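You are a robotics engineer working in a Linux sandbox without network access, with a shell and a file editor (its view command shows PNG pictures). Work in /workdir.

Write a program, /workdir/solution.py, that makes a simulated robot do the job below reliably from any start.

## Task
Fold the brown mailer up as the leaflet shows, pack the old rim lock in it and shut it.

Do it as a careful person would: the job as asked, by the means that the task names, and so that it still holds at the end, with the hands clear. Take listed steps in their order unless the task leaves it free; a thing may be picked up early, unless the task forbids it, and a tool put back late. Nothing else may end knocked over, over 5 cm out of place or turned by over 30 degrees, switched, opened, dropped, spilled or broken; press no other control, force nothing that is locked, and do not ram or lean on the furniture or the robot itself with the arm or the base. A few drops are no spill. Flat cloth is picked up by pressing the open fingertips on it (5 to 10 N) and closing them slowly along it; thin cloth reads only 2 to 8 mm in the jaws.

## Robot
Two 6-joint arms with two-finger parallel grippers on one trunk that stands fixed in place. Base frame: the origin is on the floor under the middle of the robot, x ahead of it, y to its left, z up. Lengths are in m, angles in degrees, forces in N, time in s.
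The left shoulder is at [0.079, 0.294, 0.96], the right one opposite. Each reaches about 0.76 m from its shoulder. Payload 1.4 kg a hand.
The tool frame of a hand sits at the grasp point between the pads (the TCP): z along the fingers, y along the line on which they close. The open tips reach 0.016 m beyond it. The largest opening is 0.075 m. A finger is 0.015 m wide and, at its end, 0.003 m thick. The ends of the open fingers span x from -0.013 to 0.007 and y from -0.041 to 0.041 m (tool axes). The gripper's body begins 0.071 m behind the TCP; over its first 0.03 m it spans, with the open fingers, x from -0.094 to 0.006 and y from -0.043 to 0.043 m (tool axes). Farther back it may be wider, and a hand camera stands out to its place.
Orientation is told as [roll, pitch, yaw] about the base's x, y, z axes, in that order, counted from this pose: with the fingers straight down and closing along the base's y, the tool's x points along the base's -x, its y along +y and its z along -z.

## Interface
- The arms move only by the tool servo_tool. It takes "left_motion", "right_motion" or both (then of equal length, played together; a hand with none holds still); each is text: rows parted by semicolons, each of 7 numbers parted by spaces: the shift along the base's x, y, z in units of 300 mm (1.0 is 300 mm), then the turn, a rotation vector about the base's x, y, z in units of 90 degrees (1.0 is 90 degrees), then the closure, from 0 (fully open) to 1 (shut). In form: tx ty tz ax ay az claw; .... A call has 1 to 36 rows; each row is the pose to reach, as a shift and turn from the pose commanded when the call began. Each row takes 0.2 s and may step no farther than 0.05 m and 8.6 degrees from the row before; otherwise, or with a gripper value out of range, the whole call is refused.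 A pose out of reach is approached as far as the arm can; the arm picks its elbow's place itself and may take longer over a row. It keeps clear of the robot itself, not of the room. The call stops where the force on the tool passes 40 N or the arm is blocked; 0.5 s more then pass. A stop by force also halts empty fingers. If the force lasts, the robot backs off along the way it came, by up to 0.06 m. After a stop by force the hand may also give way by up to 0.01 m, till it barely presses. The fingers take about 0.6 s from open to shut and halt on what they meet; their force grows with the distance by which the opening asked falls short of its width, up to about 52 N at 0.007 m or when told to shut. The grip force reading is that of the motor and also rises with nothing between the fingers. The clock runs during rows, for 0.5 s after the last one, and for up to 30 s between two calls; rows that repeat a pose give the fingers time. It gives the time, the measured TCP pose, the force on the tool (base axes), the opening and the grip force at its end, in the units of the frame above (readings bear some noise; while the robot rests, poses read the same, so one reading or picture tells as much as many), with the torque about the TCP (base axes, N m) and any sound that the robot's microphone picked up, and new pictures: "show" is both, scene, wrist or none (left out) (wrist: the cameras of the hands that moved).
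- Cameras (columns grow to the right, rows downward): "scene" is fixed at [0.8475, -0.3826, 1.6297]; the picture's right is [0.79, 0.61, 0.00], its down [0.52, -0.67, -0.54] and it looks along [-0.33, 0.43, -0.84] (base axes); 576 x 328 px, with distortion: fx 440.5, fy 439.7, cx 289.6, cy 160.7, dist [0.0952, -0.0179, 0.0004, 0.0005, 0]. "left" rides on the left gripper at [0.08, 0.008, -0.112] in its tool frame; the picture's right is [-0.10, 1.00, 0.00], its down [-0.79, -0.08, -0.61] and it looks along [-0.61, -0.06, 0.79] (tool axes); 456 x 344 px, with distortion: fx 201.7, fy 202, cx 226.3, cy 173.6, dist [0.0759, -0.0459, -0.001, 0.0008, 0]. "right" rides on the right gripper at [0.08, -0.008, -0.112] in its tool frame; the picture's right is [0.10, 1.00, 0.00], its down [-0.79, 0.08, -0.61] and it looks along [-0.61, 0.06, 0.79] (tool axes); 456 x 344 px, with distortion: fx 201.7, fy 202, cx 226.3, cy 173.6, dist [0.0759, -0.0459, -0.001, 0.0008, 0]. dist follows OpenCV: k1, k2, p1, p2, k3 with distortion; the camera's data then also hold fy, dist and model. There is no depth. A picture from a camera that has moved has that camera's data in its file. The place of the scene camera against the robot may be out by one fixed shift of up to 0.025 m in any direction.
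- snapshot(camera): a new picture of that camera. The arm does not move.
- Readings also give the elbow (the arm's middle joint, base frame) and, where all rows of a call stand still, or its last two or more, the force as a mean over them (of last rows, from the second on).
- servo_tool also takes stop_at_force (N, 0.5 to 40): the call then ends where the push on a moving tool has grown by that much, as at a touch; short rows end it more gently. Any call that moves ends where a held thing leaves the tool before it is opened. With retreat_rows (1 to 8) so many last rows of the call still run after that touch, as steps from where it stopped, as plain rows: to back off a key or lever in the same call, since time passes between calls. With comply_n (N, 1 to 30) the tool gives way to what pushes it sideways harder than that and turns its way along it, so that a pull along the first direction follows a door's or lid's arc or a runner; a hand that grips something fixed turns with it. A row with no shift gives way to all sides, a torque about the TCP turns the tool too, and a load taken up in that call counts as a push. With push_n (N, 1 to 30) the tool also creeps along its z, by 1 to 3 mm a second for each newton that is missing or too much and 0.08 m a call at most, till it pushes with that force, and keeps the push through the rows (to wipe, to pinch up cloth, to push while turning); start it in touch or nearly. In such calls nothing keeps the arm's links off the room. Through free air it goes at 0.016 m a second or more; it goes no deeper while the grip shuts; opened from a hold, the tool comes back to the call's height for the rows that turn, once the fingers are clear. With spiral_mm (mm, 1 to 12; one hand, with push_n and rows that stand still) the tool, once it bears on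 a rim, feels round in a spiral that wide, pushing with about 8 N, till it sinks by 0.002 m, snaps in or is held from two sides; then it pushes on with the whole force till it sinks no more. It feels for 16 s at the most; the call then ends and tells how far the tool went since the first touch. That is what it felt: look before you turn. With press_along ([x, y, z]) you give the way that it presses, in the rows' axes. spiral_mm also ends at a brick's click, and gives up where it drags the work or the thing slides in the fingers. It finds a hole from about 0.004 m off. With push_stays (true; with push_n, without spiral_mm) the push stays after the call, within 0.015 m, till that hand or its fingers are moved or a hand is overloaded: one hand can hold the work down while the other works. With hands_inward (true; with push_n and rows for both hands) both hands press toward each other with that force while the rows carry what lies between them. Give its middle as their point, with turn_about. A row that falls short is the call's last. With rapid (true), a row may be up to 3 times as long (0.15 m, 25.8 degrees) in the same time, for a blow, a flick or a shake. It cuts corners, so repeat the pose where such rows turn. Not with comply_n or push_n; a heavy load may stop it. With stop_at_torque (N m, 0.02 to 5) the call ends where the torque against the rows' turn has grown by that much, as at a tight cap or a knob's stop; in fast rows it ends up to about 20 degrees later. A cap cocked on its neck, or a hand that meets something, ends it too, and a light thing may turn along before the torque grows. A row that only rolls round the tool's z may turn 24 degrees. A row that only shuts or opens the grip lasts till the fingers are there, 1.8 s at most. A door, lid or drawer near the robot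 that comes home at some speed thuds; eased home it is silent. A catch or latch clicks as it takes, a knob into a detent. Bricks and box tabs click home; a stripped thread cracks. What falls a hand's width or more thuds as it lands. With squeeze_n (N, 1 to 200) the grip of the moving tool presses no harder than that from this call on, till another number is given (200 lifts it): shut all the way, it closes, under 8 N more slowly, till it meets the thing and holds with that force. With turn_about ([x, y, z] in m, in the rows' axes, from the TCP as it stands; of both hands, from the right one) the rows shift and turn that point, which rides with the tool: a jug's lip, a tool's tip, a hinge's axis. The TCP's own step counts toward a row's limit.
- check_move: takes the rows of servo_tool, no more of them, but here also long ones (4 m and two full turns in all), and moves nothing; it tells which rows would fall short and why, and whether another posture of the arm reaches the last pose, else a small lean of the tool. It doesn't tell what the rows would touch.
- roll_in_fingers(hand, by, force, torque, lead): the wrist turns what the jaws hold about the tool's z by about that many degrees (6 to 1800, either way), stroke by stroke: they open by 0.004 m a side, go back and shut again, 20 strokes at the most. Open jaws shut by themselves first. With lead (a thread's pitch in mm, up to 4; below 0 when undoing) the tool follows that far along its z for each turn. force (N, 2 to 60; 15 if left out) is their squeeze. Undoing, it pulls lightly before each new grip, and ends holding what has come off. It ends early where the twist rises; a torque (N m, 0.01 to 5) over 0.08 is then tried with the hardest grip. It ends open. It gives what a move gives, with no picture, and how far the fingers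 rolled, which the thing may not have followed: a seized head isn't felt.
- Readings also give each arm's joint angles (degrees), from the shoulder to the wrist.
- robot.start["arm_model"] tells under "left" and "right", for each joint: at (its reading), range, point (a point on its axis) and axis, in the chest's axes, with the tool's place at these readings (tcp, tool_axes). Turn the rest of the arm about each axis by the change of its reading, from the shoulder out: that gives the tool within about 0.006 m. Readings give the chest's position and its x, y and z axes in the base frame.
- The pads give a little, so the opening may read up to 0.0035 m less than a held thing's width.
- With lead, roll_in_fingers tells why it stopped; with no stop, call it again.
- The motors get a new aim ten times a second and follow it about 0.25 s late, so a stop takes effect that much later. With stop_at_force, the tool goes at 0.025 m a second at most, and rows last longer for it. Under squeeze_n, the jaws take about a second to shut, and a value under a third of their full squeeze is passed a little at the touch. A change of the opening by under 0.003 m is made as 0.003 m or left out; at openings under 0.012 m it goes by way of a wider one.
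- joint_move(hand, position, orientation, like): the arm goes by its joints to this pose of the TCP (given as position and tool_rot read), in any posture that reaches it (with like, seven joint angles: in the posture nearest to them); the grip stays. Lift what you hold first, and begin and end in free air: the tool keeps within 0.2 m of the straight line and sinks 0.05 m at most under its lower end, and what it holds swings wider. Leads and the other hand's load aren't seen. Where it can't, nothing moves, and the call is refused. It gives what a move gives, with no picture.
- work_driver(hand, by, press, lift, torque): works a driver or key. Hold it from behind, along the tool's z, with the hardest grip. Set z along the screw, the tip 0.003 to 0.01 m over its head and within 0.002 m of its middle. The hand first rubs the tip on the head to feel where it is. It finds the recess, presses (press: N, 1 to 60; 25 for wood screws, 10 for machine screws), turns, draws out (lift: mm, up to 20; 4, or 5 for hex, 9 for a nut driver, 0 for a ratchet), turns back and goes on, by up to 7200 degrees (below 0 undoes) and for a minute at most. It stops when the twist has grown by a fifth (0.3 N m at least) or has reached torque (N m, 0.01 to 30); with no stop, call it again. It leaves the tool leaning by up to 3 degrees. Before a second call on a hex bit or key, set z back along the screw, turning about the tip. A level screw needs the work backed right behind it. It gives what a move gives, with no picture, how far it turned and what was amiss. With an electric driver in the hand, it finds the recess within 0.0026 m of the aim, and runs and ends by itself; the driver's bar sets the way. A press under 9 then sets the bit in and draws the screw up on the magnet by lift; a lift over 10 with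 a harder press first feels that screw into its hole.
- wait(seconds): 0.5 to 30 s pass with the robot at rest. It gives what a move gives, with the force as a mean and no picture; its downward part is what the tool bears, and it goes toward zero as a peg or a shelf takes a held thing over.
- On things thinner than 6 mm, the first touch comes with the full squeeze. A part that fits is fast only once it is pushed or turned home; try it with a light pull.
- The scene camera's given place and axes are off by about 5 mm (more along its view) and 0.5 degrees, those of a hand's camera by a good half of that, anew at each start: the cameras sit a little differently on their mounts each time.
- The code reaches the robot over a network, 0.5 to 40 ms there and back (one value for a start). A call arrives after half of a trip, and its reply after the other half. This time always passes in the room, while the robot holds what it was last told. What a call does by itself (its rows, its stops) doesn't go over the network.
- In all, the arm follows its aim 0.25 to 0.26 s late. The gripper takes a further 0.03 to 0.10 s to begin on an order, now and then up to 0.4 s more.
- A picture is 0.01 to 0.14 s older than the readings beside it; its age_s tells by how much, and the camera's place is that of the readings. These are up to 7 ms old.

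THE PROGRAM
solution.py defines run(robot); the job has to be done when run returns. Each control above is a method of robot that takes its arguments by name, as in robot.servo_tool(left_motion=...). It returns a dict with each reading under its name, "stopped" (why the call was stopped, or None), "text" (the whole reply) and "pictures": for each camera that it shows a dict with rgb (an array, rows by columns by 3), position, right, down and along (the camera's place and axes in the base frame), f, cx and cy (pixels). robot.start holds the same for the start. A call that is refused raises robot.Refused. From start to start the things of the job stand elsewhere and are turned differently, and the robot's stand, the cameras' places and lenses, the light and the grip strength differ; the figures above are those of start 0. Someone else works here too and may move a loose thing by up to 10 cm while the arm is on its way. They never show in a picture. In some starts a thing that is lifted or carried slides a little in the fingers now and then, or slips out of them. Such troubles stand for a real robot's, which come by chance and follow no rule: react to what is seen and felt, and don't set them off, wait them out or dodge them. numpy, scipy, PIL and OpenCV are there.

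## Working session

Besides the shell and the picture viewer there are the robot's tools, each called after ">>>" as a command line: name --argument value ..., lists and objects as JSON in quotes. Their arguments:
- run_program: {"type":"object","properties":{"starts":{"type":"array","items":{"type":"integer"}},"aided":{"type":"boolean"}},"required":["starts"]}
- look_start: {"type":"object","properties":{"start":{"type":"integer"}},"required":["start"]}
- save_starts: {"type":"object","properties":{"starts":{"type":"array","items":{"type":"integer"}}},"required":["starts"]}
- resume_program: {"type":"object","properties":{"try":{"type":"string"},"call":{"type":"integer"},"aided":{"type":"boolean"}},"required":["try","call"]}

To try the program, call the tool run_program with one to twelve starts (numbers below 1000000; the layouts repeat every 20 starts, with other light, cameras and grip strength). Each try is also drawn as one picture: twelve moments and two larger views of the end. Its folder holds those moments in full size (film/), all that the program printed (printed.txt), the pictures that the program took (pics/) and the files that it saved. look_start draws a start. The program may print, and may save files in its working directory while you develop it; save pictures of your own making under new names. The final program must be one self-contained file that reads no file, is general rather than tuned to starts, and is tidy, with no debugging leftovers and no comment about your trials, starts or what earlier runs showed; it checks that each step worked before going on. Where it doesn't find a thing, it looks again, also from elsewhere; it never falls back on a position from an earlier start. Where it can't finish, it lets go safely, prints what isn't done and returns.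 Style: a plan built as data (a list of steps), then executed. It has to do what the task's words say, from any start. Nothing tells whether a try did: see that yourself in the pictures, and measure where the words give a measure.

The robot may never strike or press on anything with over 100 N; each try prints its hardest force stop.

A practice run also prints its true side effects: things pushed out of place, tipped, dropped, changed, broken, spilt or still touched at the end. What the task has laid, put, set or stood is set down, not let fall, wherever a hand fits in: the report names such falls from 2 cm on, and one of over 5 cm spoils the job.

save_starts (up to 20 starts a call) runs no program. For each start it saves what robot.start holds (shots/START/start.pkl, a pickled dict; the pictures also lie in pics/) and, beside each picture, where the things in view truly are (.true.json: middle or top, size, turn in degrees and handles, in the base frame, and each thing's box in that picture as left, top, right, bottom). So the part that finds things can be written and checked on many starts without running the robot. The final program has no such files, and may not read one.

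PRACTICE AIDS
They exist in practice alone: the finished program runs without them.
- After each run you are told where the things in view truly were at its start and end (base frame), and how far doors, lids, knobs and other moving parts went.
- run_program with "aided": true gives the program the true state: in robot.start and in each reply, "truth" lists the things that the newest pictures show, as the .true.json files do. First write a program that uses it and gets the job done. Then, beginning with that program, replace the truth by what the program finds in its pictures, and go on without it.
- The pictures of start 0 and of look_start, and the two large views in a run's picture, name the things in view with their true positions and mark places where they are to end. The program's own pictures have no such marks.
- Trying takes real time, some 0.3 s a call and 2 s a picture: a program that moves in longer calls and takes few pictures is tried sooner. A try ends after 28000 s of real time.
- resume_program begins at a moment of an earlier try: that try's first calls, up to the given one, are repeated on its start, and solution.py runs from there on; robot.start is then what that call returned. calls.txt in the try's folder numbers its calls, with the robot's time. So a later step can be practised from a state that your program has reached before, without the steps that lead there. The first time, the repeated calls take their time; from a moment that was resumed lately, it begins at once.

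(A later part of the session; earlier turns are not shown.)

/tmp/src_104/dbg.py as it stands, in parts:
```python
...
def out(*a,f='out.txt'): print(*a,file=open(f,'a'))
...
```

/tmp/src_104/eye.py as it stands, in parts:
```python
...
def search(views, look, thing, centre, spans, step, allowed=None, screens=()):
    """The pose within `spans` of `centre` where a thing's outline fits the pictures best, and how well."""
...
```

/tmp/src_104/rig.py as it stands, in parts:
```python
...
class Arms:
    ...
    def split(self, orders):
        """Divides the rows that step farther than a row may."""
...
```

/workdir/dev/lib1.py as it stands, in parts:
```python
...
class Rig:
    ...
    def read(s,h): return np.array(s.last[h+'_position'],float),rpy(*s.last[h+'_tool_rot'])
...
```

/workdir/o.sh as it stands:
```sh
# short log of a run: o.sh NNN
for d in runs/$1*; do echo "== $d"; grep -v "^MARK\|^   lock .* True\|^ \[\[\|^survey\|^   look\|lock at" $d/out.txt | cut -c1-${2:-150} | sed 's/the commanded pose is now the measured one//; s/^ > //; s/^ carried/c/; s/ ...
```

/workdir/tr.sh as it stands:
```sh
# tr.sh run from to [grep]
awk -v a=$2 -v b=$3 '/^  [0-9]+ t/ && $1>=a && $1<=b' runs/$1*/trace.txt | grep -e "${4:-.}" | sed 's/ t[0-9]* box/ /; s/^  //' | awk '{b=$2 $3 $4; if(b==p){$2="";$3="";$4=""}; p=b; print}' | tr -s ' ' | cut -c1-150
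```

>>> run_program --starts '[416,409,417,412,407,413]' --aided true

```text
start 416: the program ran to its end; ended at 1046 s after 727 calls; force stops 0; side effects: none; picture: runs/107_start416/film.png
truly, at the start (base frame, m): brown mailer middle [0.291, 0.155, 0.741], turned -48.0 degrees; old rim lock middle [0.563, 0.015, 0.75], turned 61.0 degrees; brown mailer inside top [0.294, 0.158, 0.743], turned -48.0 degrees; brown mailer left back ear middle [0.275, 0.282, 0.741], turned to 0.0 degrees (shut 90.0, open 0.0); brown mailer back wall middle [0.346, 0.204, 0.741], turned to -0.0 degrees (shut 90.0, open 0.0); brown mailer left lid wing middle [0.338, 0.322, 0.741], turned to 0.0 degrees (shut 90.0, open 0.0); brown mailer left outer wall middle [0.217, 0.239, 0.741], turned to -0.0 degrees (shut 90.0, open 0.0); brown mailer lid middle [0.4, 0.252, 0.741], turned to -0.0 degrees (shut 90.0, open 0.0); brown mailer left wall top middle [0.198, 0.259, 0.741], turned to -0.0 degrees (shut 90.0, open 0.0); brown mailer left inner wall middle [0.181, 0.279, 0.741], turned to 0.0 degrees (shut 90.0, open 0.0); brown mailer tuck flap middle [0.451, 0.297, 0.741], turned to -0.0 degrees (shut 90.0, open 0.0); brown mailer left front ear middle [0.167, 0.186, 0.741], turned to -0.0 degrees (shut 90.0, open 0.0); brown mailer front wall middle [0.237, 0.106, 0.741], turned to 0.0 degrees (shut 90.0, open 0.0); brown mailer right back ear middle [0.416, 0.124, 0.741], turned to 0.0 degrees (shut 90.0, open 0.0); brown mailer right lid wing middle [0.463, 0.182, 0.741], turned to 0.0 degrees (shut 90.0, open 0.0); brown mailer right outer wall middle [0.366, 0.071, 0.741], turned to -0.0 degrees (shut 90.0, open 0.0)
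truly, at the end (base frame, m): brown mailer inside top [0.342, 0.165, 0.743], turned -118.0 degrees; brown mailer right wall top middle [0.298, 0.092, 0.789], turned to 93.7 degrees (shut 90.0, open 0.0); brown mailer lid middle [0.339, 0.167, 0.787], turned to 91.4 degrees (shut 90.0, open 0.0); brown mailer front wall middle [0.294, 0.191, 0.765], turned to 89.1 degrees (shut 90.0, open 0.0); brown mailer tuck flap middle [0.297, 0.189, 0.764], turned to 88.0 degrees (shut 90.0, open 0.0); brown mailer right lid wing middle [0.302, 0.099, 0.77], turned to 91.2 degrees (shut 90.0, open 0.0); brown mailer right inner wall middle [0.3, 0.095, 0.766], turned to 85.4 degrees (shut 90.0, open 0.0); brown mailer right outer wall middle [0.296, 0.089, 0.766], turned to 89.4 degrees (shut 90.0, open 0.0); brown mailer left wall top middle [0.378, 0.242, 0.789], turned to 93.7 degrees (shut 90.0, open 0.0); brown mailer back wall middle [0.381, 0.144, 0.766], turned to 91.4 degrees (shut 90.0, open 0.0); brown mailer left inner wall middle [0.376, 0.239, 0.766], turned to 85.5 degrees (shut 90.0, open 0.0); brown mailer left outer wall middle [0.38, 0.245, 0.766], turned to 89.4 degrees (shut 90.0, open 0.0)
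truly, parts that move: brown mailer left back ear turns from 90 (shut) to 0 (open) degrees: 0 at the start, -77.9 to 163.9 on the way, 89.4 at the end; brown mailer back wall turns from 90 (shut) to 0 (open) degrees: -0 at the start, -0 to 160.5 on the way, 91.4 at the end; brown mailer left lid wing turns from 90 (shut) to 0 (open) degrees: 0 at the start, -0.9 to 154.5 on the way, 91.3 at the end; brown mailer left outer wall turns from 90 (shut) to 0 (open) degrees: -0 at the start, -2.8 to 90.1 on the way, 89.4 at the end; brown mailer lid turns from 90 (shut) to 0 (open) degrees: -0 at the start, -47.4 to 91.4 on the way, 91.4 at the end; brown mailer left wall top turns from 90 (shut) to 0 (open) degrees: -0 at the start, -1.1 to 98.4 on the way, 93.7 at the end; brown mailer left inner wall turns from 90 (shut) to 0 (open) degrees: 0 at the start, -1.1 to 111.8 on the way, 85.5 at the end; brown mailer tuck flap turns from 90 (shut) to 0 (open) degrees: -0 at the start, -0 to 123.7 on the way, 88 at the end

start 409: the program ran to its end; ended at 1037 s after 716 calls; force stops 0; side effects: none; picture: runs/107_start409/film.png
truly, at the start (base frame, m): brown mailer middle [0.371, 0.319, 0.741], turned 46.0 degrees; old rim lock middle [0.599, 0.306, 0.75], turned 164.0 degrees; brown mailer inside top [0.368, 0.322, 0.743], turned 46.0 degrees; brown mailer left lid wing middle [0.2, 0.354, 0.741], turned to 0.0 degrees (shut 90.0, open 0.0); brown mailer left back ear middle [0.245, 0.294, 0.741], turned to 0.0 degrees (shut 90.0, open 0.0); brown mailer lid middle [0.267, 0.421, 0.741], turned to -0.0 degrees (shut 90.0, open 0.0); brown mailer back wall middle [0.318, 0.37, 0.741], turned to -0.0 degrees (shut 90.0, open 0.0);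 brown mailer left inner wall middle [0.254, 0.2, 0.741], turned to 0.0 degrees (shut 90.0, open 0.0); brown mailer left outer wall middle [0.292, 0.239, 0.741], turned to -0.0 degrees (shut 90.0, open 0.0); brown mailer tuck flap middle [0.218, 0.468, 0.741], turned to -0.0 degrees (shut 90.0, open 0.0); brown mailer left front ear middle [0.348, 0.193, 0.741], turned to -0.0 degrees (shut 90.0, open 0.0); brown mailer left wall top middle [0.273, 0.219, 0.741], turned to -0.0 degrees (shut 90.0, open 0.0); brown mailer right lid wing middle [0.332, 0.489, 0.741], turned to 0.0 degrees (shut 90.0, open 0.0); brown mailer right back ear middle [0.393, 0.445, 0.741], turned to 0.0 degrees (shut 90.0, open 0.0); brown mailer front wall middle [0.423, 0.268, 0.741], turned to 0.0 degrees (shut 90.0, open 0.0); brown mailer right outer wall middle [0.449, 0.399, 0.741], turned to -0.0 degrees (shut 90.0, open 0.0)
truly, at the end (base frame, m): brown mailer inside top [0.349, 0.256, 0.743], turned 1.0 degrees; brown mailer left wall top middle [0.264, 0.25, 0.789], turned to 93.9 degrees (shut 90.0, open 0.0); brown mailer lid middle [0.349, 0.252, 0.787], turned to 91.5 degrees (shut 90.0, open 0.0); brown mailer left inner wall middle [0.268, 0.25, 0.766], turned to 85.2 degrees (shut 90.0, open 0.0); brown mailer left outer wall middle [0.261, 0.25, 0.766], turned to 89.4 degrees (shut 90.0, open 0.0); brown mailer back wall middle [0.348, 0.301, 0.766], turned to 91.3 degrees (shut 90.0, open 0.0); brown mailer front wall middle [0.35, 0.202, 0.765], turned to 89.2 degrees (shut 90.0, open 0.0); brown mailer right wall top middle [0.434, 0.254, 0.79], turned to 88.4 degrees (shut 90.0, open 0.0); brown mailer right lid wing middle [0.426, 0.254, 0.77], turned to 91.1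 degrees (shut 90.0, open 0.0); brown mailer right inner wall middle [0.431, 0.254, 0.766], turned to 90.7 degrees (shut 90.0, open 0.0); brown mailer right outer wall middle [0.438, 0.254, 0.766], turned to 89.4 degrees (shut 90.0, open 0.0); mailer leaflet middle [0.241, 0.647, 0.873], turned -1.0 degrees
truly, parts that move: brown mailer left lid wing turns from 90 (shut) to 0 (open) degrees: 0 at the start, -0.4 to 148.8 on the way, 88.6 at the end; brown mailer left back ear turns from 90 (shut) to 0 (open) degrees: 0 at the start, -77.8 to 147.5 on the way, 89.4 at the end; brown mailer lid turns from 90 (shut) to 0 (open) degrees: -0 at the start, -43.2 to 91.5 on the way, 91.5 at the end; brown mailer back wall turns from 90 (shut) to 0 (open) degrees: -0 at the start, -0 to 160.4 on the way, 91.3 at the end; brown mailer left inner wall turns from 90 (shut) to 0 (open) degrees: 0 at the start, 0 to 111.3 on the way, 85.2 at the end; brown mailer left outer wall turns from 90 (shut) to 0 (open) degrees: -0 at the start, -0 to 90.1 on the way, 89.4 at the end; brown mailer tuck flap turns from 90 (shut) to 0 (open) degrees: -0 at the start, -0.9 to 116 on the way, 87.9 at the end; brown mailer left front ear turns from 90 (shut) to 0 (open) degrees: -0 at the start, -0 to 159.1 on the way, 89.4 at the end
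break the back crease: stopped in row 1 (right hand): the arm was blocked (hand on something outside); the commanded pose is now the measured one

start 417: the program ran to its end; ended at 1207 s after 777 calls; force stops 0; side effects: none; picture: runs/107_start417/film.png
truly, at the start (base frame, m): brown mailer middle [0.337, 0.133, 0.741], turned -30.0 degrees; old rim lock middle [0.524, 0.013, 0.75], turned -128.0 degrees; brown mailer inside top [0.339, 0.137, 0.743], turned -30.0 degrees; brown mailer front wall middle [0.301, 0.07, 0.741], turned to 0.0 degrees (shut 90.0, open 0.0); brown mailer right front ear middle [0.394, 0.018, 0.741], turned to -0.0 degrees (shut 90.0, open 0.0); brown mailer left front ear middle [0.209, 0.123, 0.741], turned to -0.0 degrees (shut 90.0, open 0.0); brown mailer left back ear middle [0.28, 0.248, 0.741], turned to 0.0 degrees (shut 90.0, open 0.0); brown mailer left lid wing middle [0.327, 0.307, 0.741], turned to 0.0 degrees (shut 90.0, open 0.0); brown mailer right outer wall middle [0.435, 0.078, 0.741], turned to -0.0 degrees (shut 90.0, open 0.0); brown mailer left outer wall middle [0.239, 0.189, 0.741], turned to -0.0 degrees (shut 90.0, open 0.0); brown mailer left wall top middle [0.215, 0.202, 0.741], turned to -0.0 degrees (shut 90.0, open 0.0); brown mailer right wall top middle [0.459, 0.064, 0.741], turned to 0.0 degrees (shut 90.0, open 0.0); brown mailer back wall middle [0.373, 0.197, 0.741], turned to -0.0 degrees (shut 90.0, open 0.0); brown mailer left inner wall middle [0.192, 0.215, 0.741], turned to 0.0 degrees (shut 90.0, open 0.0); brown mailer lid middle [0.409, 0.26, 0.741], turned to -0.0 degrees (shut 90.0, open 0.0); brown mailer right inner wall middle [0.482, 0.051, 0.741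], turned to 0.0 degrees (shut 90.0, open 0.0)
truly, at the end (base frame, m): brown mailer inside top [0.463, 0.087, 0.743], turned 138.0 degrees; brown mailer right wall top middle [0.402, 0.147, 0.789], turned to 93.9 degrees (shut 90.0, open 0.0); brown mailer right lid wing middle [0.407, 0.142, 0.77], turned to 88.6 degrees (shut 90.0, open 0.0); brown mailer right outer wall middle [0.399, 0.149, 0.766], turned to 89.4 degrees (shut 90.0, open 0.0); brown mailer right inner wall middle [0.405, 0.145, 0.766], turned to 85.2 degrees (shut 90.0, open 0.0); brown mailer lid middle [0.465, 0.09, 0.787], turned to 91.4 degrees (shut 90.0, open 0.0); brown mailer front wall middle [0.499, 0.128, 0.765], turned to 89.1 degrees (shut 90.0, open 0.0); brown mailer tuck flap middle [0.496, 0.125, 0.764], turned to 88.0 degrees (shut 90.0, open 0.0); brown mailer back wall middle [0.433, 0.054, 0.766], turned to 91.4 degrees (shut 90.0, open 0.0); brown mailer left wall top middle [0.529, 0.034, 0.789], turned to 93.5 degrees (shut 90.0, open 0.0); brown mailer left lid wing middle [0.523, 0.038, 0.77], turned to 88.6 degrees (shut 90.0, open 0.0); brown mailer left inner wall middle [0.526, 0.036, 0.766], turned to 85.7 degrees (shut 90.0, open 0.0); brown mailer left outer wall middle [0.531, 0.031, 0.766], turned to 89.4 degrees (shut 90.0, open 0.0); mailer leaflet middle [0.679, 0.428, 0.873], turned -50.0 degrees
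truly, parts that move: brown mailer front wall turns from 90 (shut) to 0 (open) degrees: 0 at the start, -0.4 to 117.8 on the way, 89.1 at the end; brown mailer right front ear turns from 90 (shut) to 0 (open) degrees: -0 at the start, -0 to 158.9 on the way, 89.4 at the end; brown mailer left front ear turns from 90 (shut) to 0 (open) degrees: -0 at the start, -0 to 155.5 on the way, 89.4 at the end; brown mailer left back ear turns from 90 (shut) to 0 (open) degrees: 0 at the start, -78.9 to 156.8 on the way, 89.4 at the end; brown mailer left lid wing turns from 90 (shut) to 0 (open) degrees: 0 at the start, -2.4 to 146.3 on the way, 88.6 at the end; brown mailer right outer wall turns from 90 (shut) to 0 (open) degrees: -0 at the start, -0.2 to 90 on the way, 89.4 at the end; brown mailer left outer wall turns from 90 (shut) to 0 (open) degrees: -0 at the start, -3.3 to 90.1 on the way, 89.4 at the end; brown mailer left wall top turns from 90 (shut) to 0 (open) degrees: -0 at the start, -0 to 97.9 on the way, 93.5 at the end
break the back crease: the lock may be in the way

start 412: the program ran to its end; ended at 1292 s after 853 calls; force stops 0; side effects: none; picture: runs/107_start412/film.png
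truly, at the start (base frame, m): brown mailer middle [0.264, 0.129, 0.741], turned -11.0 degrees; old rim lock middle [0.513, -0.032, 0.75], turned -102.0 degrees; brown mailer inside top [0.264, 0.133, 0.743], turned -11.0 degrees; brown mailer lid middle [0.29, 0.272, 0.741], turned to -0.0 degrees (shut 90.0, open 0.0); brown mailer back wall middle [0.277, 0.202, 0.741], turned to -0.0 degrees (shut 90.0, open 0.0); brown mailer right lid wing middle [0.383, 0.256, 0.741], turned to 0.0 degrees (shut 90.0, open 0.0); brown mailer tuck flap middle [0.303, 0.339, 0.741], turned to -0.0 degrees (shut 90.0, open 0.0); brown mailer right back ear middle [0.381, 0.181, 0.741], turned to 0.0 degrees (shut 90.0, open 0.0); brown mailer left lid wing middle [0.198, 0.291, 0.741], turned to 0.0 degrees (shut 90.0, open 0.0); brown mailer left back ear middle [0.173, 0.22, 0.741], turned to 0.0 degrees (shut 90.0, open 0.0); mailer leaflet middle [0.506, 0.391, 0.873], turned -33.0 degrees; brown mailer right outer wall middle [0.374, 0.109, 0.741], turned to -0.0 degrees (shut 90.0, open 0.0); brown mailer right wall top middle [0.401, 0.104, 0.741], turned to 0.0 degrees (shut 90.0, open 0.0); brown mailer left outer wall middle [0.153, 0.15, 0.741], turned to -0.0 degrees (shut 90.0, open 0.0); brown mailer right inner wall middle [0.427, 0.099, 0.741], turned to 0.0 degrees (shut 90.0, open 0.0); brown mailer front wall middle [0.25, 0.057, 0.741], turned to 0.0 degrees (shut 90.0, open 0.0)
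truly, at the end (base frame, m): brown mailer middle [0.38, 0.06, 0.741], turned -132.0 degrees; brown mailer inside top [0.383, 0.057, 0.743], turned -132.0 degrees; brown mailer lid middle [0.38, 0.059, 0.787], turned to 91.4 degrees (shut 90.0, open 0.0); brown mailer right wall top middle [0.323, -0.004, 0.789], turned to 93.9 degrees (shut 90.0, open 0.0); brown mailer front wall middle [0.343, 0.093, 0.765], turned to 89.1 degrees (shut 90.0, open 0.0); brown mailer tuck flap middle [0.345, 0.091, 0.764], turned to 88.1 degrees (shut 90.0, open 0.0); brown mailer right lid wing middle [0.328, 0.002, 0.77], turned to 88.6 degrees (shut 90.0, open 0.0); brown mailer left wall top middle [0.437, 0.123, 0.79], turned to 85.5 degrees (shut 90.0, open 0.0); brown mailer right inner wall middle [0.325, -0.001, 0.766], turned to 85.2 degrees (shut 90.0, open 0.0); brown mailer right outer wall middle [0.321, -0.006, 0.766], turned to 89.4 degrees (shut 90.0, open 0.0); brown mailer back wall middle [0.416, 0.027, 0.766], turned to 91.4 degrees (shut 90.0, open 0.0); brown mailer left inner wall middle [0.435, 0.12, 0.767], turned to 93.6 degrees (shut 90.0, open 0.0); brown mailer left outer wall middle [0.44, 0.125, 0.766], turned to 89.4 degrees (shut 90.0, open 0.0); mailer leaflet middle [0.506, 0.391, 0.873], turned -33.0 degrees
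truly, parts that move: brown mailer lid turns from 90 (shut) to 0 (open) degrees: -0 at the start, -43.9 to 91.4 on the way, 91.4 at the end; brown mailer back wall turns from 90 (shut) to 0 (open) degrees: -0 at the start, -0 to 160.2 on the way, 91.4 at the end; brown mailer right lid wing turns from 90 (shut) to 0 (open) degrees: 0 at the start, -1.3 to 148.1 on the way, 88.6 at the end; brown mailer tuck flap turns from 90 (shut) to 0 (open) degrees: -0 at the start, -0 to 120 on the way, 88.1 at the end; brown mailer right back ear turns from 90 (shut) to 0 (open) degrees: 0 at the start, -77.1 to 150.7 on the way, 89.4 at the end; brown mailer left lid wing turns from 90 (shut) to 0 (open) degrees: 0 at the start, -0.1 to 153.5 on the way, 90.3 at the end; brown mailer left back ear turns from 90 (shut) to 0 (open) degrees: 0 at the start, -77.1 to 157.6 on the way, 89.4 at the end; brown mailer right outer wall turns from 90 (shut) to 0 (open) degrees: -0 at the start, -0 to 90.5 on the way, 89.4 at the end
break the back crease: the lock may be in the way

start 407: the program ran to its end; ended at 1182 s after 792 calls; force stops 0; side effects: none; picture: runs/107_start407/film.png
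truly, at the start (base frame, m): brown mailer middle [0.365, 0.064, 0.741], turned -69.0 degrees; old rim lock middle [0.539, -0.122, 0.75], turned -48.0 degrees; brown mailer inside top [0.369, 0.066, 0.743], turned -69.0 degrees; brown mailer left outer wall middle [0.324, 0.169, 0.741], turned to -0.0 degrees (shut 90.0, open 0.0); brown mailer left front ear middle [0.259, 0.137, 0.741], turned to -0.0 degrees (shut 90.0, open 0.0); brown mailer left wall top middle [0.314, 0.194, 0.741], turned to -0.0 degrees (shut 90.0, open 0.0); brown mailer left inner wall middle [0.305, 0.219, 0.741], turned to 0.0 degrees (shut 90.0, open 0.0); brown mailer left back ear middle [0.394, 0.189, 0.741], turned to 0.0 degrees (shut 90.0, open 0.0); brown mailer front wall middle [0.297, 0.038, 0.741], turned to 0.0 degrees (shut 90.0, open 0.0); brown mailer back wall middle [0.434, 0.091, 0.741], turned to -0.0 degrees (shut 90.0, open 0.0); brown mailer left lid wing middle [0.467, 0.205, 0.741], turned to 0.0 degrees (shut 90.0, open 0.0); brown mailer lid middle [0.501, 0.117, 0.741], turned to -0.0 degrees (shut 90.0, open 0.0); mailer leaflet middle [0.474, 0.394, 0.873], turned -31.0 degrees; brown mailer right front ear middle [0.336, -0.061, 0.741], turned to -0.0 degrees (shut 90.0, open 0.0); brown mailer right outer wall middle [0.406, -0.041, 0.741], turned to -0.0 degrees (shut 90.0, open 0.0); brown mailer right back ear middle [0.471, -0.009, 0.741], turned to 0.0 degrees (shut 90.0, open 0.0)
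truly, at the end (base frame, m): brown mailer inside top [0.356, -0.015, 0.743], turned -65.0 degrees; brown mailer right wall top middle [0.389, -0.094, 0.789], turned to 94.0 degrees (shut 90.0, open 0.0); brown mailer left wall top middle [0.316, 0.06, 0.789], turned to 93.3 degrees (shut 90.0, open 0.0); brown mailer right lid wing middle [0.386, -0.087, 0.77], turned to 88.6 degrees (shut 90.0, open 0.0); brown mailer right outer wall middle [0.39, -0.097, 0.766], turned to 89.4 degrees (shut 90.0, open 0.0); brown mailer right inner wall middle [0.387, -0.091, 0.766], turned to 85.1 degrees (shut 90.0, open 0.0); brown mailer lid middle [0.353, -0.017, 0.787], turned to 91.5 degrees (shut 90.0, open 0.0); brown mailer left inner wall middle [0.318, 0.057, 0.766], turned to 85.9 degrees (shut 90.0, open 0.0); brown mailer left outer wall middle [0.315, 0.063, 0.766], turned to 89.4 degrees (shut 90.0, open 0.0); brown mailer back wall middle [0.397, 0.004, 0.766], turned to 91.3 degrees (shut 90.0, open 0.0); brown mailer front wall middle [0.308, -0.038, 0.765], turned to 89.2 degrees (shut 90.0, open 0.0); mailer leaflet middle [0.474, 0.394, 0.873], turned -31.0 degrees
truly, parts that move: brown mailer left outer wall turns from 90 (shut) to 0 (open) degrees: -0 at the start, -3.8 to 90.3 on the way, 89.4 at the end; brown mailer left front ear turns from 90 (shut) to 0 (open) degrees: -0 at the start, -0 to 160.4 on the way, 89.4 at the end; brown mailer left wall top turns from 90 (shut) to 0 (open) degrees: -0 at the start, -1.1 to 98.2 on the way, 93.3 at the end; brown mailer left inner wall turns from 90 (shut) to 0 (open) degrees: 0 at the start, -1.1 to 113.3 on the way, 85.9 at the end; brown mailer left back ear turns from 90 (shut) to 0 (open) degrees: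 0 at the start, -77.4 to 172 on the way, 89.6 at the end; brown mailer front wall turns from 90 (shut) to 0 (open) degrees: 0 at the start, 0 to 116.9 on the way, 89.2 at the end; brown mailer back wall turns from 90 (shut) to 0 (open) degrees: -0 at the start, -0 to 160.3 on the way, 91.3 at the end; brown mailer left lid wing turns from 90 (shut) to 0 (open) degrees: 0 at the start, -2.2 to 155 on the way, 91.6 at the end

start 413: the program ran to its end; ended at 1338 s after 886 calls; force stops 0; side effects: none; picture: runs/107_start413/film.png
truly, at the start (base frame, m): brown mailer middle [0.495, 0.178, 0.741], turned -104.0 degrees; old rim lock middle [0.537, -0.188, 0.75], turned -57.0 degrees; brown mailer inside top [0.499, 0.177, 0.743], turned -104.0 degrees; brown mailer front wall middle [0.424, 0.196, 0.741], turned to 0.0 degrees (shut 90.0, open 0.0); brown mailer right front ear middle [0.4, 0.093, 0.741], turned to -0.0 degrees (shut 90.0, open 0.0); brown mailer left front ear middle [0.451, 0.299, 0.741], turned to -0.0 degrees (shut 90.0, open 0.0); brown mailer right outer wall middle [0.468, 0.069, 0.741], turned to -0.0 degrees (shut 90.0, open 0.0); brown mailer right wall top middle [0.461, 0.043, 0.741], turned to 0.0 degrees (shut 90.0, open 0.0); brown mailer left outer wall middle [0.522, 0.287, 0.741], turned to -0.0 degrees (shut 90.0, open 0.0); brown mailer right inner wall middle [0.455, 0.017, 0.741], turned to 0.0 degrees (shut 90.0, open 0.0); brown mailer left wall top middle [0.529, 0.314, 0.741], turned to -0.0 degrees (shut 90.0, open 0.0); brown mailer back wall middle [0.567, 0.16, 0.741], turned to -0.0 degrees (shut 90.0, open 0.0); brown mailer left inner wall middle [0.535, 0.34, 0.741], turned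 to 0.0 degrees (shut 90.0, open 0.0); brown mailer right back ear middle [0.54, 0.058, 0.741], turned to 0.0 degrees (shut 90.0, open 0.0); brown mailer left back ear middle [0.591, 0.264, 0.741], turned to 0.0 degrees (shut 90.0, open 0.0); brown mailer lid middle [0.636, 0.143, 0.741], turned to -0.0 degrees (shut 90.0, open 0.0)
truly, at the end (base frame, m): brown mailer middle [0.436, 0.162, 0.741], turned 63.0 degrees; brown mailer inside top [0.433, 0.164, 0.743], turned 63.0 degrees; brown mailer right wall top middle [0.475, 0.238, 0.789], turned to 94.0 degrees (shut 90.0, open 0.0); brown mailer lid middle [0.436, 0.162, 0.787], turned to 91.5 degrees (shut 90.0, open 0.0); brown mailer right lid wing middle [0.472, 0.231, 0.77], turned to 88.6 degrees (shut 90.0, open 0.0); brown mailer right inner wall middle [0.474, 0.235, 0.766], turned to 85.2 degrees (shut 90.0, open 0.0); brown mailer right outer wall middle [0.477, 0.241, 0.766], turned to 89.4 degrees (shut 90.0, open 0.0); brown mailer back wall middle [0.393, 0.185, 0.766], turned to 91.4 degrees (shut 90.0, open 0.0); brown mailer tuck flap middle [0.478, 0.141, 0.764], turned to 88.0 degrees (shut 90.0, open 0.0); brown mailer front wall middle [0.481, 0.139, 0.765], turned to 89.2 degrees (shut 90.0, open 0.0); brown mailer left wall top middle [0.397, 0.087, 0.79], turned to 88.8 degrees (shut 90.0, open 0.0); brown mailer left inner wall middle [0.399, 0.09, 0.766], turned to 90.3 degrees (shut 90.0, open 0.0); brown mailer left outer wall middle [0.396, 0.084, 0.766], turned to 89.4 degrees (shut 90.0, open 0.0); mailer leaflet middle [0.826, 0.284, 0.873], turned -75.0 degrees
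truly, parts that move: brown mailer front wall turns from 90 (shut) to 0 (open) degrees: 0 at the start, 0 to 112.6 on the way, 89.2 at the end; brown mailer right front ear turns from 90 (shut) to 0 (open) degrees: -0 at the start, -0 to 154.3 on the way, 89.4 at the end; brown mailer left front ear turns from 90 (shut) to 0 (open) degrees: -0 at the start, -1.9 to 159.8 on the way, 89.4 at the end; brown mailer right outer wall turns from 90 (shut) to 0 (open) degrees: -0 at the start, -0 to 90.3 on the way, 89.4 at the end; brown mailer right wall top turns from 90 (shut) to 0 (open) degrees: 0 at the start, 0 to 97.6 on the way, 94 at the end; brown mailer left outer wall turns from 90 (shut) to 0 (open) degrees: -0 at the start, -0 to 90.1 on the way, 89.4 at the end; brown mailer right inner wall turns from 90 (shut) to 0 (open) degrees: 0 at the start, 0 to 111.6 on the way, 85.2 at the end; brown mailer left wall top turns from 90 (shut) to 0 (open) degrees: -0 at the start, -0 to 96.2 on the way, 88.8 at the end
raise the front wall: stopped in row 1 (right hand): the arm was blocked (hand on something outside); the commanded pose is now the measured one
raise the front wall: the card did not give way
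```

```bash
cd /workdir; bash o.sh 107 100 | sed 's/c \(left\|right\)([^;]*to(/c(/g'; cat > st.py <<'E'
import glob,re,sys
for d in sorted(glob.glob('runs/'+sys.argv[1]+'*')):
    L=open(d+'/trace.txt').read().split('\n'); st=0; cur=0; mx=0; out=[]
    for l in L:
        m=re.match(r'MARK (\d+) t\d+ stage (\d+)',l)
        if m:
            if st in(1,2): out.append('s%d max%d end%d'%(st,mx,cur))
            st=int(m.group(2)); mx=0
        m=re.search(r' ba=(-?\d+)',l)
        if m: cur=int(m.group(1)); mx=max(mx,cur)
        if 'stroke miss' in l: out.append('%d:%s'%(st,l.split()[-1]))
    print(d[5:],' '.join(out))
E
python st.py 107
```

```text
== runs/107_start407
c(315 0 -53) miss(-1 10 0); c(314 -68 -38) miss(-3 2 3); crease: right m14 3/3; front wall: right m17 3/3; back wall: left m14 6/26; c(360 -18 -109) miss(-3 1 1); left back ear: left m25 5/4; left back ear: left m24 5/4; c(350 82 -78) miss(-5 -1 0); right back ear: right m25 5/0; c(366 4 -108) miss(-5 0 -1); left front ear: left m25 6/19; c(359 -74 -64) miss(-3 3 0); right front ear: right m25 0/17; right wall: right m12 0/1; 495 click; c(398 -2 -95) miss(-8 7 1); left wall: left m25 4/13; 550 click; c(308 129 -109) miss(-5 2 0); pack the lock: right m25 5/4; seat (0 0 12)-180; left wing: left m11 5/4; seat (2 -3 12)-179; c(356 -25 -63) miss(-1 3 1); right wing: right m25 3/6; tuck flap: left m25 1/0; seat (1 -4 12)-179; shut the lid: left m25 3/None; press the lid home: left m25 8/None; END t1182 real2086 [] ; 
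== runs/107_start409
c(346 243 46) miss(-4 1 -4); 67 stopped in row 1 (right hand): the arm was blocked (hand on something outside);  the comman; TROUBLE 67 stopped in row 1 (right hand): the arm was blocked (hand on something outside);  the comma; c(355 216 12) miss(12 1 6); c(342 205 -5) miss(20 -7 9); c(362 172 4) miss(0 4 0); crease: right m25 20/3; front wall: right m24 20/3; back wall: left m18 6/0; c(411 226 -87) miss(-4 -3 1); right front ear: right m25 0/9; right back ear: right m25 5/0; left back ear: left m25 5/13; left front ear: left m25 6/13; right wall: right m25 5/10; 458 click; left wall: left m16 4/13; 495 click; c(351 201 81) miss(5 -2 1); pack the lock: left m25 5/4; seat (3 0 12)-4; right wing: left m22 1/1; seat (1 -1 12)-5; left wing: right m15 0/0; c(355 250 -7) miss(-3 5 1); tuck flap: left m25 0/0; seat (2 -3 12)-5; shut the lid: left m25 0/None; press the lid home: left m25 8/None; END t1037 real1766 [] ; 
== runs/107_start412
c(287 109 -22) miss(3 0 -1); c(290 96 -37) miss(0 -9 -1); TROUBLE 87 the lock may be in the way; c(317 -11 -38) miss(5 -6 -1); c(343 -29 -14) miss(-6 8 2); c(337 -30 -30) miss(6 -6 -3); c(368 -112 -33) miss(2 -3 3); crease: right m25 23/3; front wall: right m23 23/21; front wall: right m23 23/21; back wall: left m17 18/24; c(444 -115 -89) miss(0 2 0); right front ear: right m25 0/9; left back ear: left m25 5/4; right back ear: right m25 5/0; left front ear: left m25 6/5; right wall: right m25 0/10; 591 click; left wall: left m18 4/8; 625 click; c(390 86 -103) miss(-12 1 0); pack the lock: right m25 9/8; seat (5 1 12)-1; left wing: left m25 5/10; seat (6 -2 12)0; right wing: right m15 5/1; c(382 59 -134) miss(2 -2 0); tuck flap: right m25 5/0; seat (6 -2 12)0; shut the lid: right m25 5/None; press the lid home: left m25 0/None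; END t1292 real2182 [] ; 
== runs/107_start413
c(470 179 -89) miss(15 7 -5); c(486 161 -71) miss(4 19 -4); lock 84 False cov0.81 (-3 3 -1); c(437 180 -61) miss(8 8 -2); c(395 187 -63) miss(4 2 -1); crease: right m11 36/21; front wall: right m9 36/3; 159 stopped in row 1 (right hand): the arm was blocked (hand on something outside);  the comman; TROUBLE 159 stopped in row 1 (right hand): the arm was blocked (hand on something outside);  the comm; c(395 190 -55) miss(0 6 1); front wall: right m10 29/3; TROUBLE 238 the card did not give way; c(388 190 -59) miss(1 5 0); front wall: right m11 39/3; c(489 169 46) miss(-1 -1 -1); back wall: left m24 2/37; back wall: left m19 18/36; c(425 162 -90) miss(-1 -3 0); right back ear: right m25 5/0; left front ear: left m22 1/19; left back ear: left m21 5/19; right front ear: right m16 0/0; left wall: left m23 1/13; 641 click; right wall: right m14 1/10; 675 click; pack the lock: right m25 7/6; seat (-7 1 12)179; right wing: right m25 3/1; seat (-7 0 12)179; c(437 160 63) miss(-4 5 -1); left wing: right m25 0/3; tuck flap: right m20 3/0; seat (-6 0 12)178; shut the lid: right m15 3/None; press the lid home: left m25 0/None; END t1338 real2194 [] ; 
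== runs/107_start416
c(316 54 -34) miss(1 0 3); crease: right m20 3/3; front wall: right m23 3/3; back wall: left m20 6/27; c(392 101 -106) miss(-5 0 1); left front ear: left m25 0/12; left back ear: left m25 5/4; left back ear: left m25 5/4; c(400 41 -90) miss(-4 3 1); right back ear: right m25 5/0; right front ear: right m15 6/9; c(433 43 -88) miss(-4 0 0); right wall: right m25 1/10; 449 click; left wall: left m16 1/13; 483 click; c(341 163 -118) miss(-2 2 0); pack the lock: right m25 7/6; shifted by 13; seat (0 1 12)178; left wing: left m25 3/4; seat (2 -6 12)-180; right wing: right m22 5/9; tuck flap: right m19 7/0; seat (2 -6 12)-180; shut the lid: right m24 7/None; press the lid home: left m25 1/None; END t1046 real1779 [] ; 
== runs/107_start417
c(314 131 -15) miss(2 7 -1); TROUBLE 59 the lock may be in the way; c(330 114 -31) miss(3 -7 2); c(382 8 -30) miss(2 -3 3); crease: right m25 23/3; front wall: right m25 23/3; back wall: left m22 18/0; c(433 107 -88) miss(-4 -3 1); left back ear: left m25 5/4; right back ear: right m25 5/0; right front ear: right m20 6/9; left back ear: left m9 5/4; c(468 89 -103) miss(-3 2 1); left front ear: left m25 0/12; left wall: left m25 2/13; 510 click; right wall: right m17 4/10; 546 click; pack the lock: right m25 9/8; seat (2 0 12)-1; c(471 97 -265) miss(2 -5 -1); left wing: right m25 0/3; seat (3 -2 12)-1; right wing: left m20 1/1; c(468 90 -222) miss(-5 -1 0); tuck flap: left m25 5/0; seat (3 -5 12)-1; shut the lid: left m25 5/None; 748 stopped in row 2 (left hand): the held thing left the tool;  the commanded pose is now the ; press the lid home: left m25 0/None; END t1207 real2070 [] ; 
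107_start407 1:4 s1 max36 end15 2:3 s2 max0 end15 3:1 4:14 4:2 4:3 4:2 4:2 5:0 5:0 8:3 8:2
107_start409 s1 max0 end0 1:2 s1 max42 end17 2:1 s2 max0 end17 3:2 4:3 4:2 4:3 4:2 5:0 5:0 8:2 8:2
107_start412 s1 max0 end0 1:4 s1 max45 end14 2:3 s2 max16 end16 2:5 s2 max0 end16 3:2 4:3 4:1 4:2 4:3 5:0 5:0 8:2 8:2
107_start413 1:3 s1 max45 end17 s2 max0 end17 2:50 s2 max10 end6 2:3 s2 max0 end6 3:2 3:6 4:3 4:2 4:3 4:3 5:0 5:0 8:3 8:2
107_start416 1:5 s1 max36 end15 2:4 s2 max0 end15 3:2 4:2 4:7 4:1 4:1 4:2 5:0 5:0 8:3 8:2
107_start417 s1 max0 end0 1:6 s1 max43 end13 2:3 s2 max15 end15 3:3 4:20 4:2 4:2 4:1 4:3 5:0 5:0 8:2 8:2
```

```bash
cd /workdir && bash tr.sh 107_start409 52 70; echo; bash tr.sh 107_start413 136 163; echo;  bash tr.sh 107_start413 205 240
```

```text
53 (342 244 42) |l(-3 160 15) e(-1 1 0) w0 
54 |l(-1 160 2) e(0 1 -1) w0
55 |r(0 -2 95) e(1 -1 2) w0
59 |r(-1 -2 14) e(-1 -1 -1) w0
60 |r(-3 -3 5) e(-3 -2 2) w0
61 (355 224 30) |l(17 153 2) e(-7 1 -1) w0 |r(-10 -8 5) e(5 -4 2) w0 
62 |l(18 153 2) e(-6 1 -1) w0
63 |l(20 153 2) e(-4 1 -1) w0
64 (355 224 29) |l(18 152 2) e(-4 0 -1) w0 
65 |r(-11 -9 5) e(5 -6 2) w0
66 |r(-12 -8 5) e(4 -4 2) w0
67 |r(-5 -3 10) e(10 0 7) w0
70 (355 224 30) |l(12 155 7) e(0 1 1) w0 |r(-8 -4 8) e(0 1 0) w0 

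136 (408 194 -64) |r(-34 -70 72) e(5 -18 -16) w0 |l(-29 55 3) e(0 2 0) w0 fr=5 ba=36 tilt=37
137 (413 196 -64) |r(-38 -59 87) e(2 -2 0) w0 ba=45 tilt=45
138 (401 191 -65) |r(-37 -115 48) e(1 -1 -2) w0 |l(-29 63 3) e(0 3 0) w0 fr=1 ba=17 tilt=17
139 |r(125 -135 230) e(2 0 0) w75
140 |l(-30 62 5) e(-1 -1 2) w0
141 |l(-29 60 92) e(0 0 -1) w0
142 |l(-47 70 166) e(1 0 1) w75
146 |l(29 13 90) e(-1 -2 -3) w0
150 (399 190 -65) |l(31 14 14) e(-1 -2 -1) w0 tilt=9
151 |l(31 17 0) e(-1 1 -3) w0 tilt=0
152 |r(-37 -113 51) e(0 -2 1) w0
156 |r(-38 -113 -20) e(2 -2 -2) w0
157 |r(-35 -87 -3) e(5 -13 -16) w0 |l(32 16 1) e(0 0 -2) w0 fr=16
158 (399 191 -65) |r(-35 -84 5) e(4 -9 -9) w0 fr=26
159 (401 192 -66) |r(-34 -91 3) e(4 -13 -10) w0 fr=15 tilt=3
162 (401 192 -67) |l(30 12 6) e(0 -1 -1) w0 |r(-32 -92 3) e(0 -1 0) w0 
163 |r(-33 -93 3) e(0 -1 0) w0

205 (395 196 -54) |l(31 16 92) e(0 0 -1) w0 
209 |l(33 16 14) e(0 1 -1) w0
210 |l(32 17 0) e(0 2 -3) w0
211 |r(-38 -114 49) e(0 -2 -1) w0
215 |r(-39 -113 -19) e(2 -1 -1) w0
216 |r(-39 -77 12) e(1 -1 -2) w0 |l(33 17 0) e(0 1 -3) w0 fr=36
217 (395 197 -54) |r(-38 -73 29) e(1 3 -1) w0 |l(34 16 3) e(0 1 0) w0 fr=40 tilt=5
218 |r(-38 -73 29) e(1 3 -1) w0
219 |r(-38 -73 29) e(1 3 0) w0
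220 |r(-38 -73 29) e(1 3 0) w0
221 |r(-39 -74 30) e(1 2 1) w0
222 (395 196 -54) |r(-38 -67 32) e(2 -2 -4) w0 |l(33 16 2) e(0 1 -1) w0 fr=54 tilt=3
223 |r(-38 -67 32) e(2 -2 -4) w0
224 |r(-38 -67 32) e(2 -2 -4) w0
225 |r(-38 -67 32) e(2 -2 -4) w0 fr=56
226 |r(-38 -66 33) e(2 -2 -4) w0
227 (395 197 -54) |r(-38 -64 26) e(2 -12 -13) w0 |l(33 15 0) e(0 1 -3) w0 fr=61 tilt=0
228 |r(-38 -64 27) e(2 -12 -12) w0
229 (395 197 -55) |r(-37 -64 27) e(2 -11 -12) w0 
230 |r(-37 -63 27) e(2 -10 -11) w0
231 (396 199 -56) |r(-36 -60 31) e(0 -4 -7) w0 fr=70
232 (399 203 -59) |r(-35 -58 29) e(-2 -9 -8) w0 |l(34 15 0) e(-2 5 -3) w0 fr=76
233 |r(-35 -58 29) e(-2 -8 -8) w0
234 |r(-35 -57 29) e(-2 -8 -7) w0
235 |r(-34 -53 31) e(-1 -4 -6) w0 fr=86
236 |r(-34 -51 32) e(-1 -2 -4) w0 fr=90
237 |r(-22 -12 68) e(11 38 31) w0 fr=53
238 |r(-26 -112 69) e(1 -1 -1) w0 |l(33 17 0) e(-2 6 -3) w0 fr=40
239 |l(33 16 4) e(0 -1 4) w0 |r(-25 -113 68) e(2 -1 -1) w0
240 |r(-24 -115 66) e(1 -2 -2) w0
```

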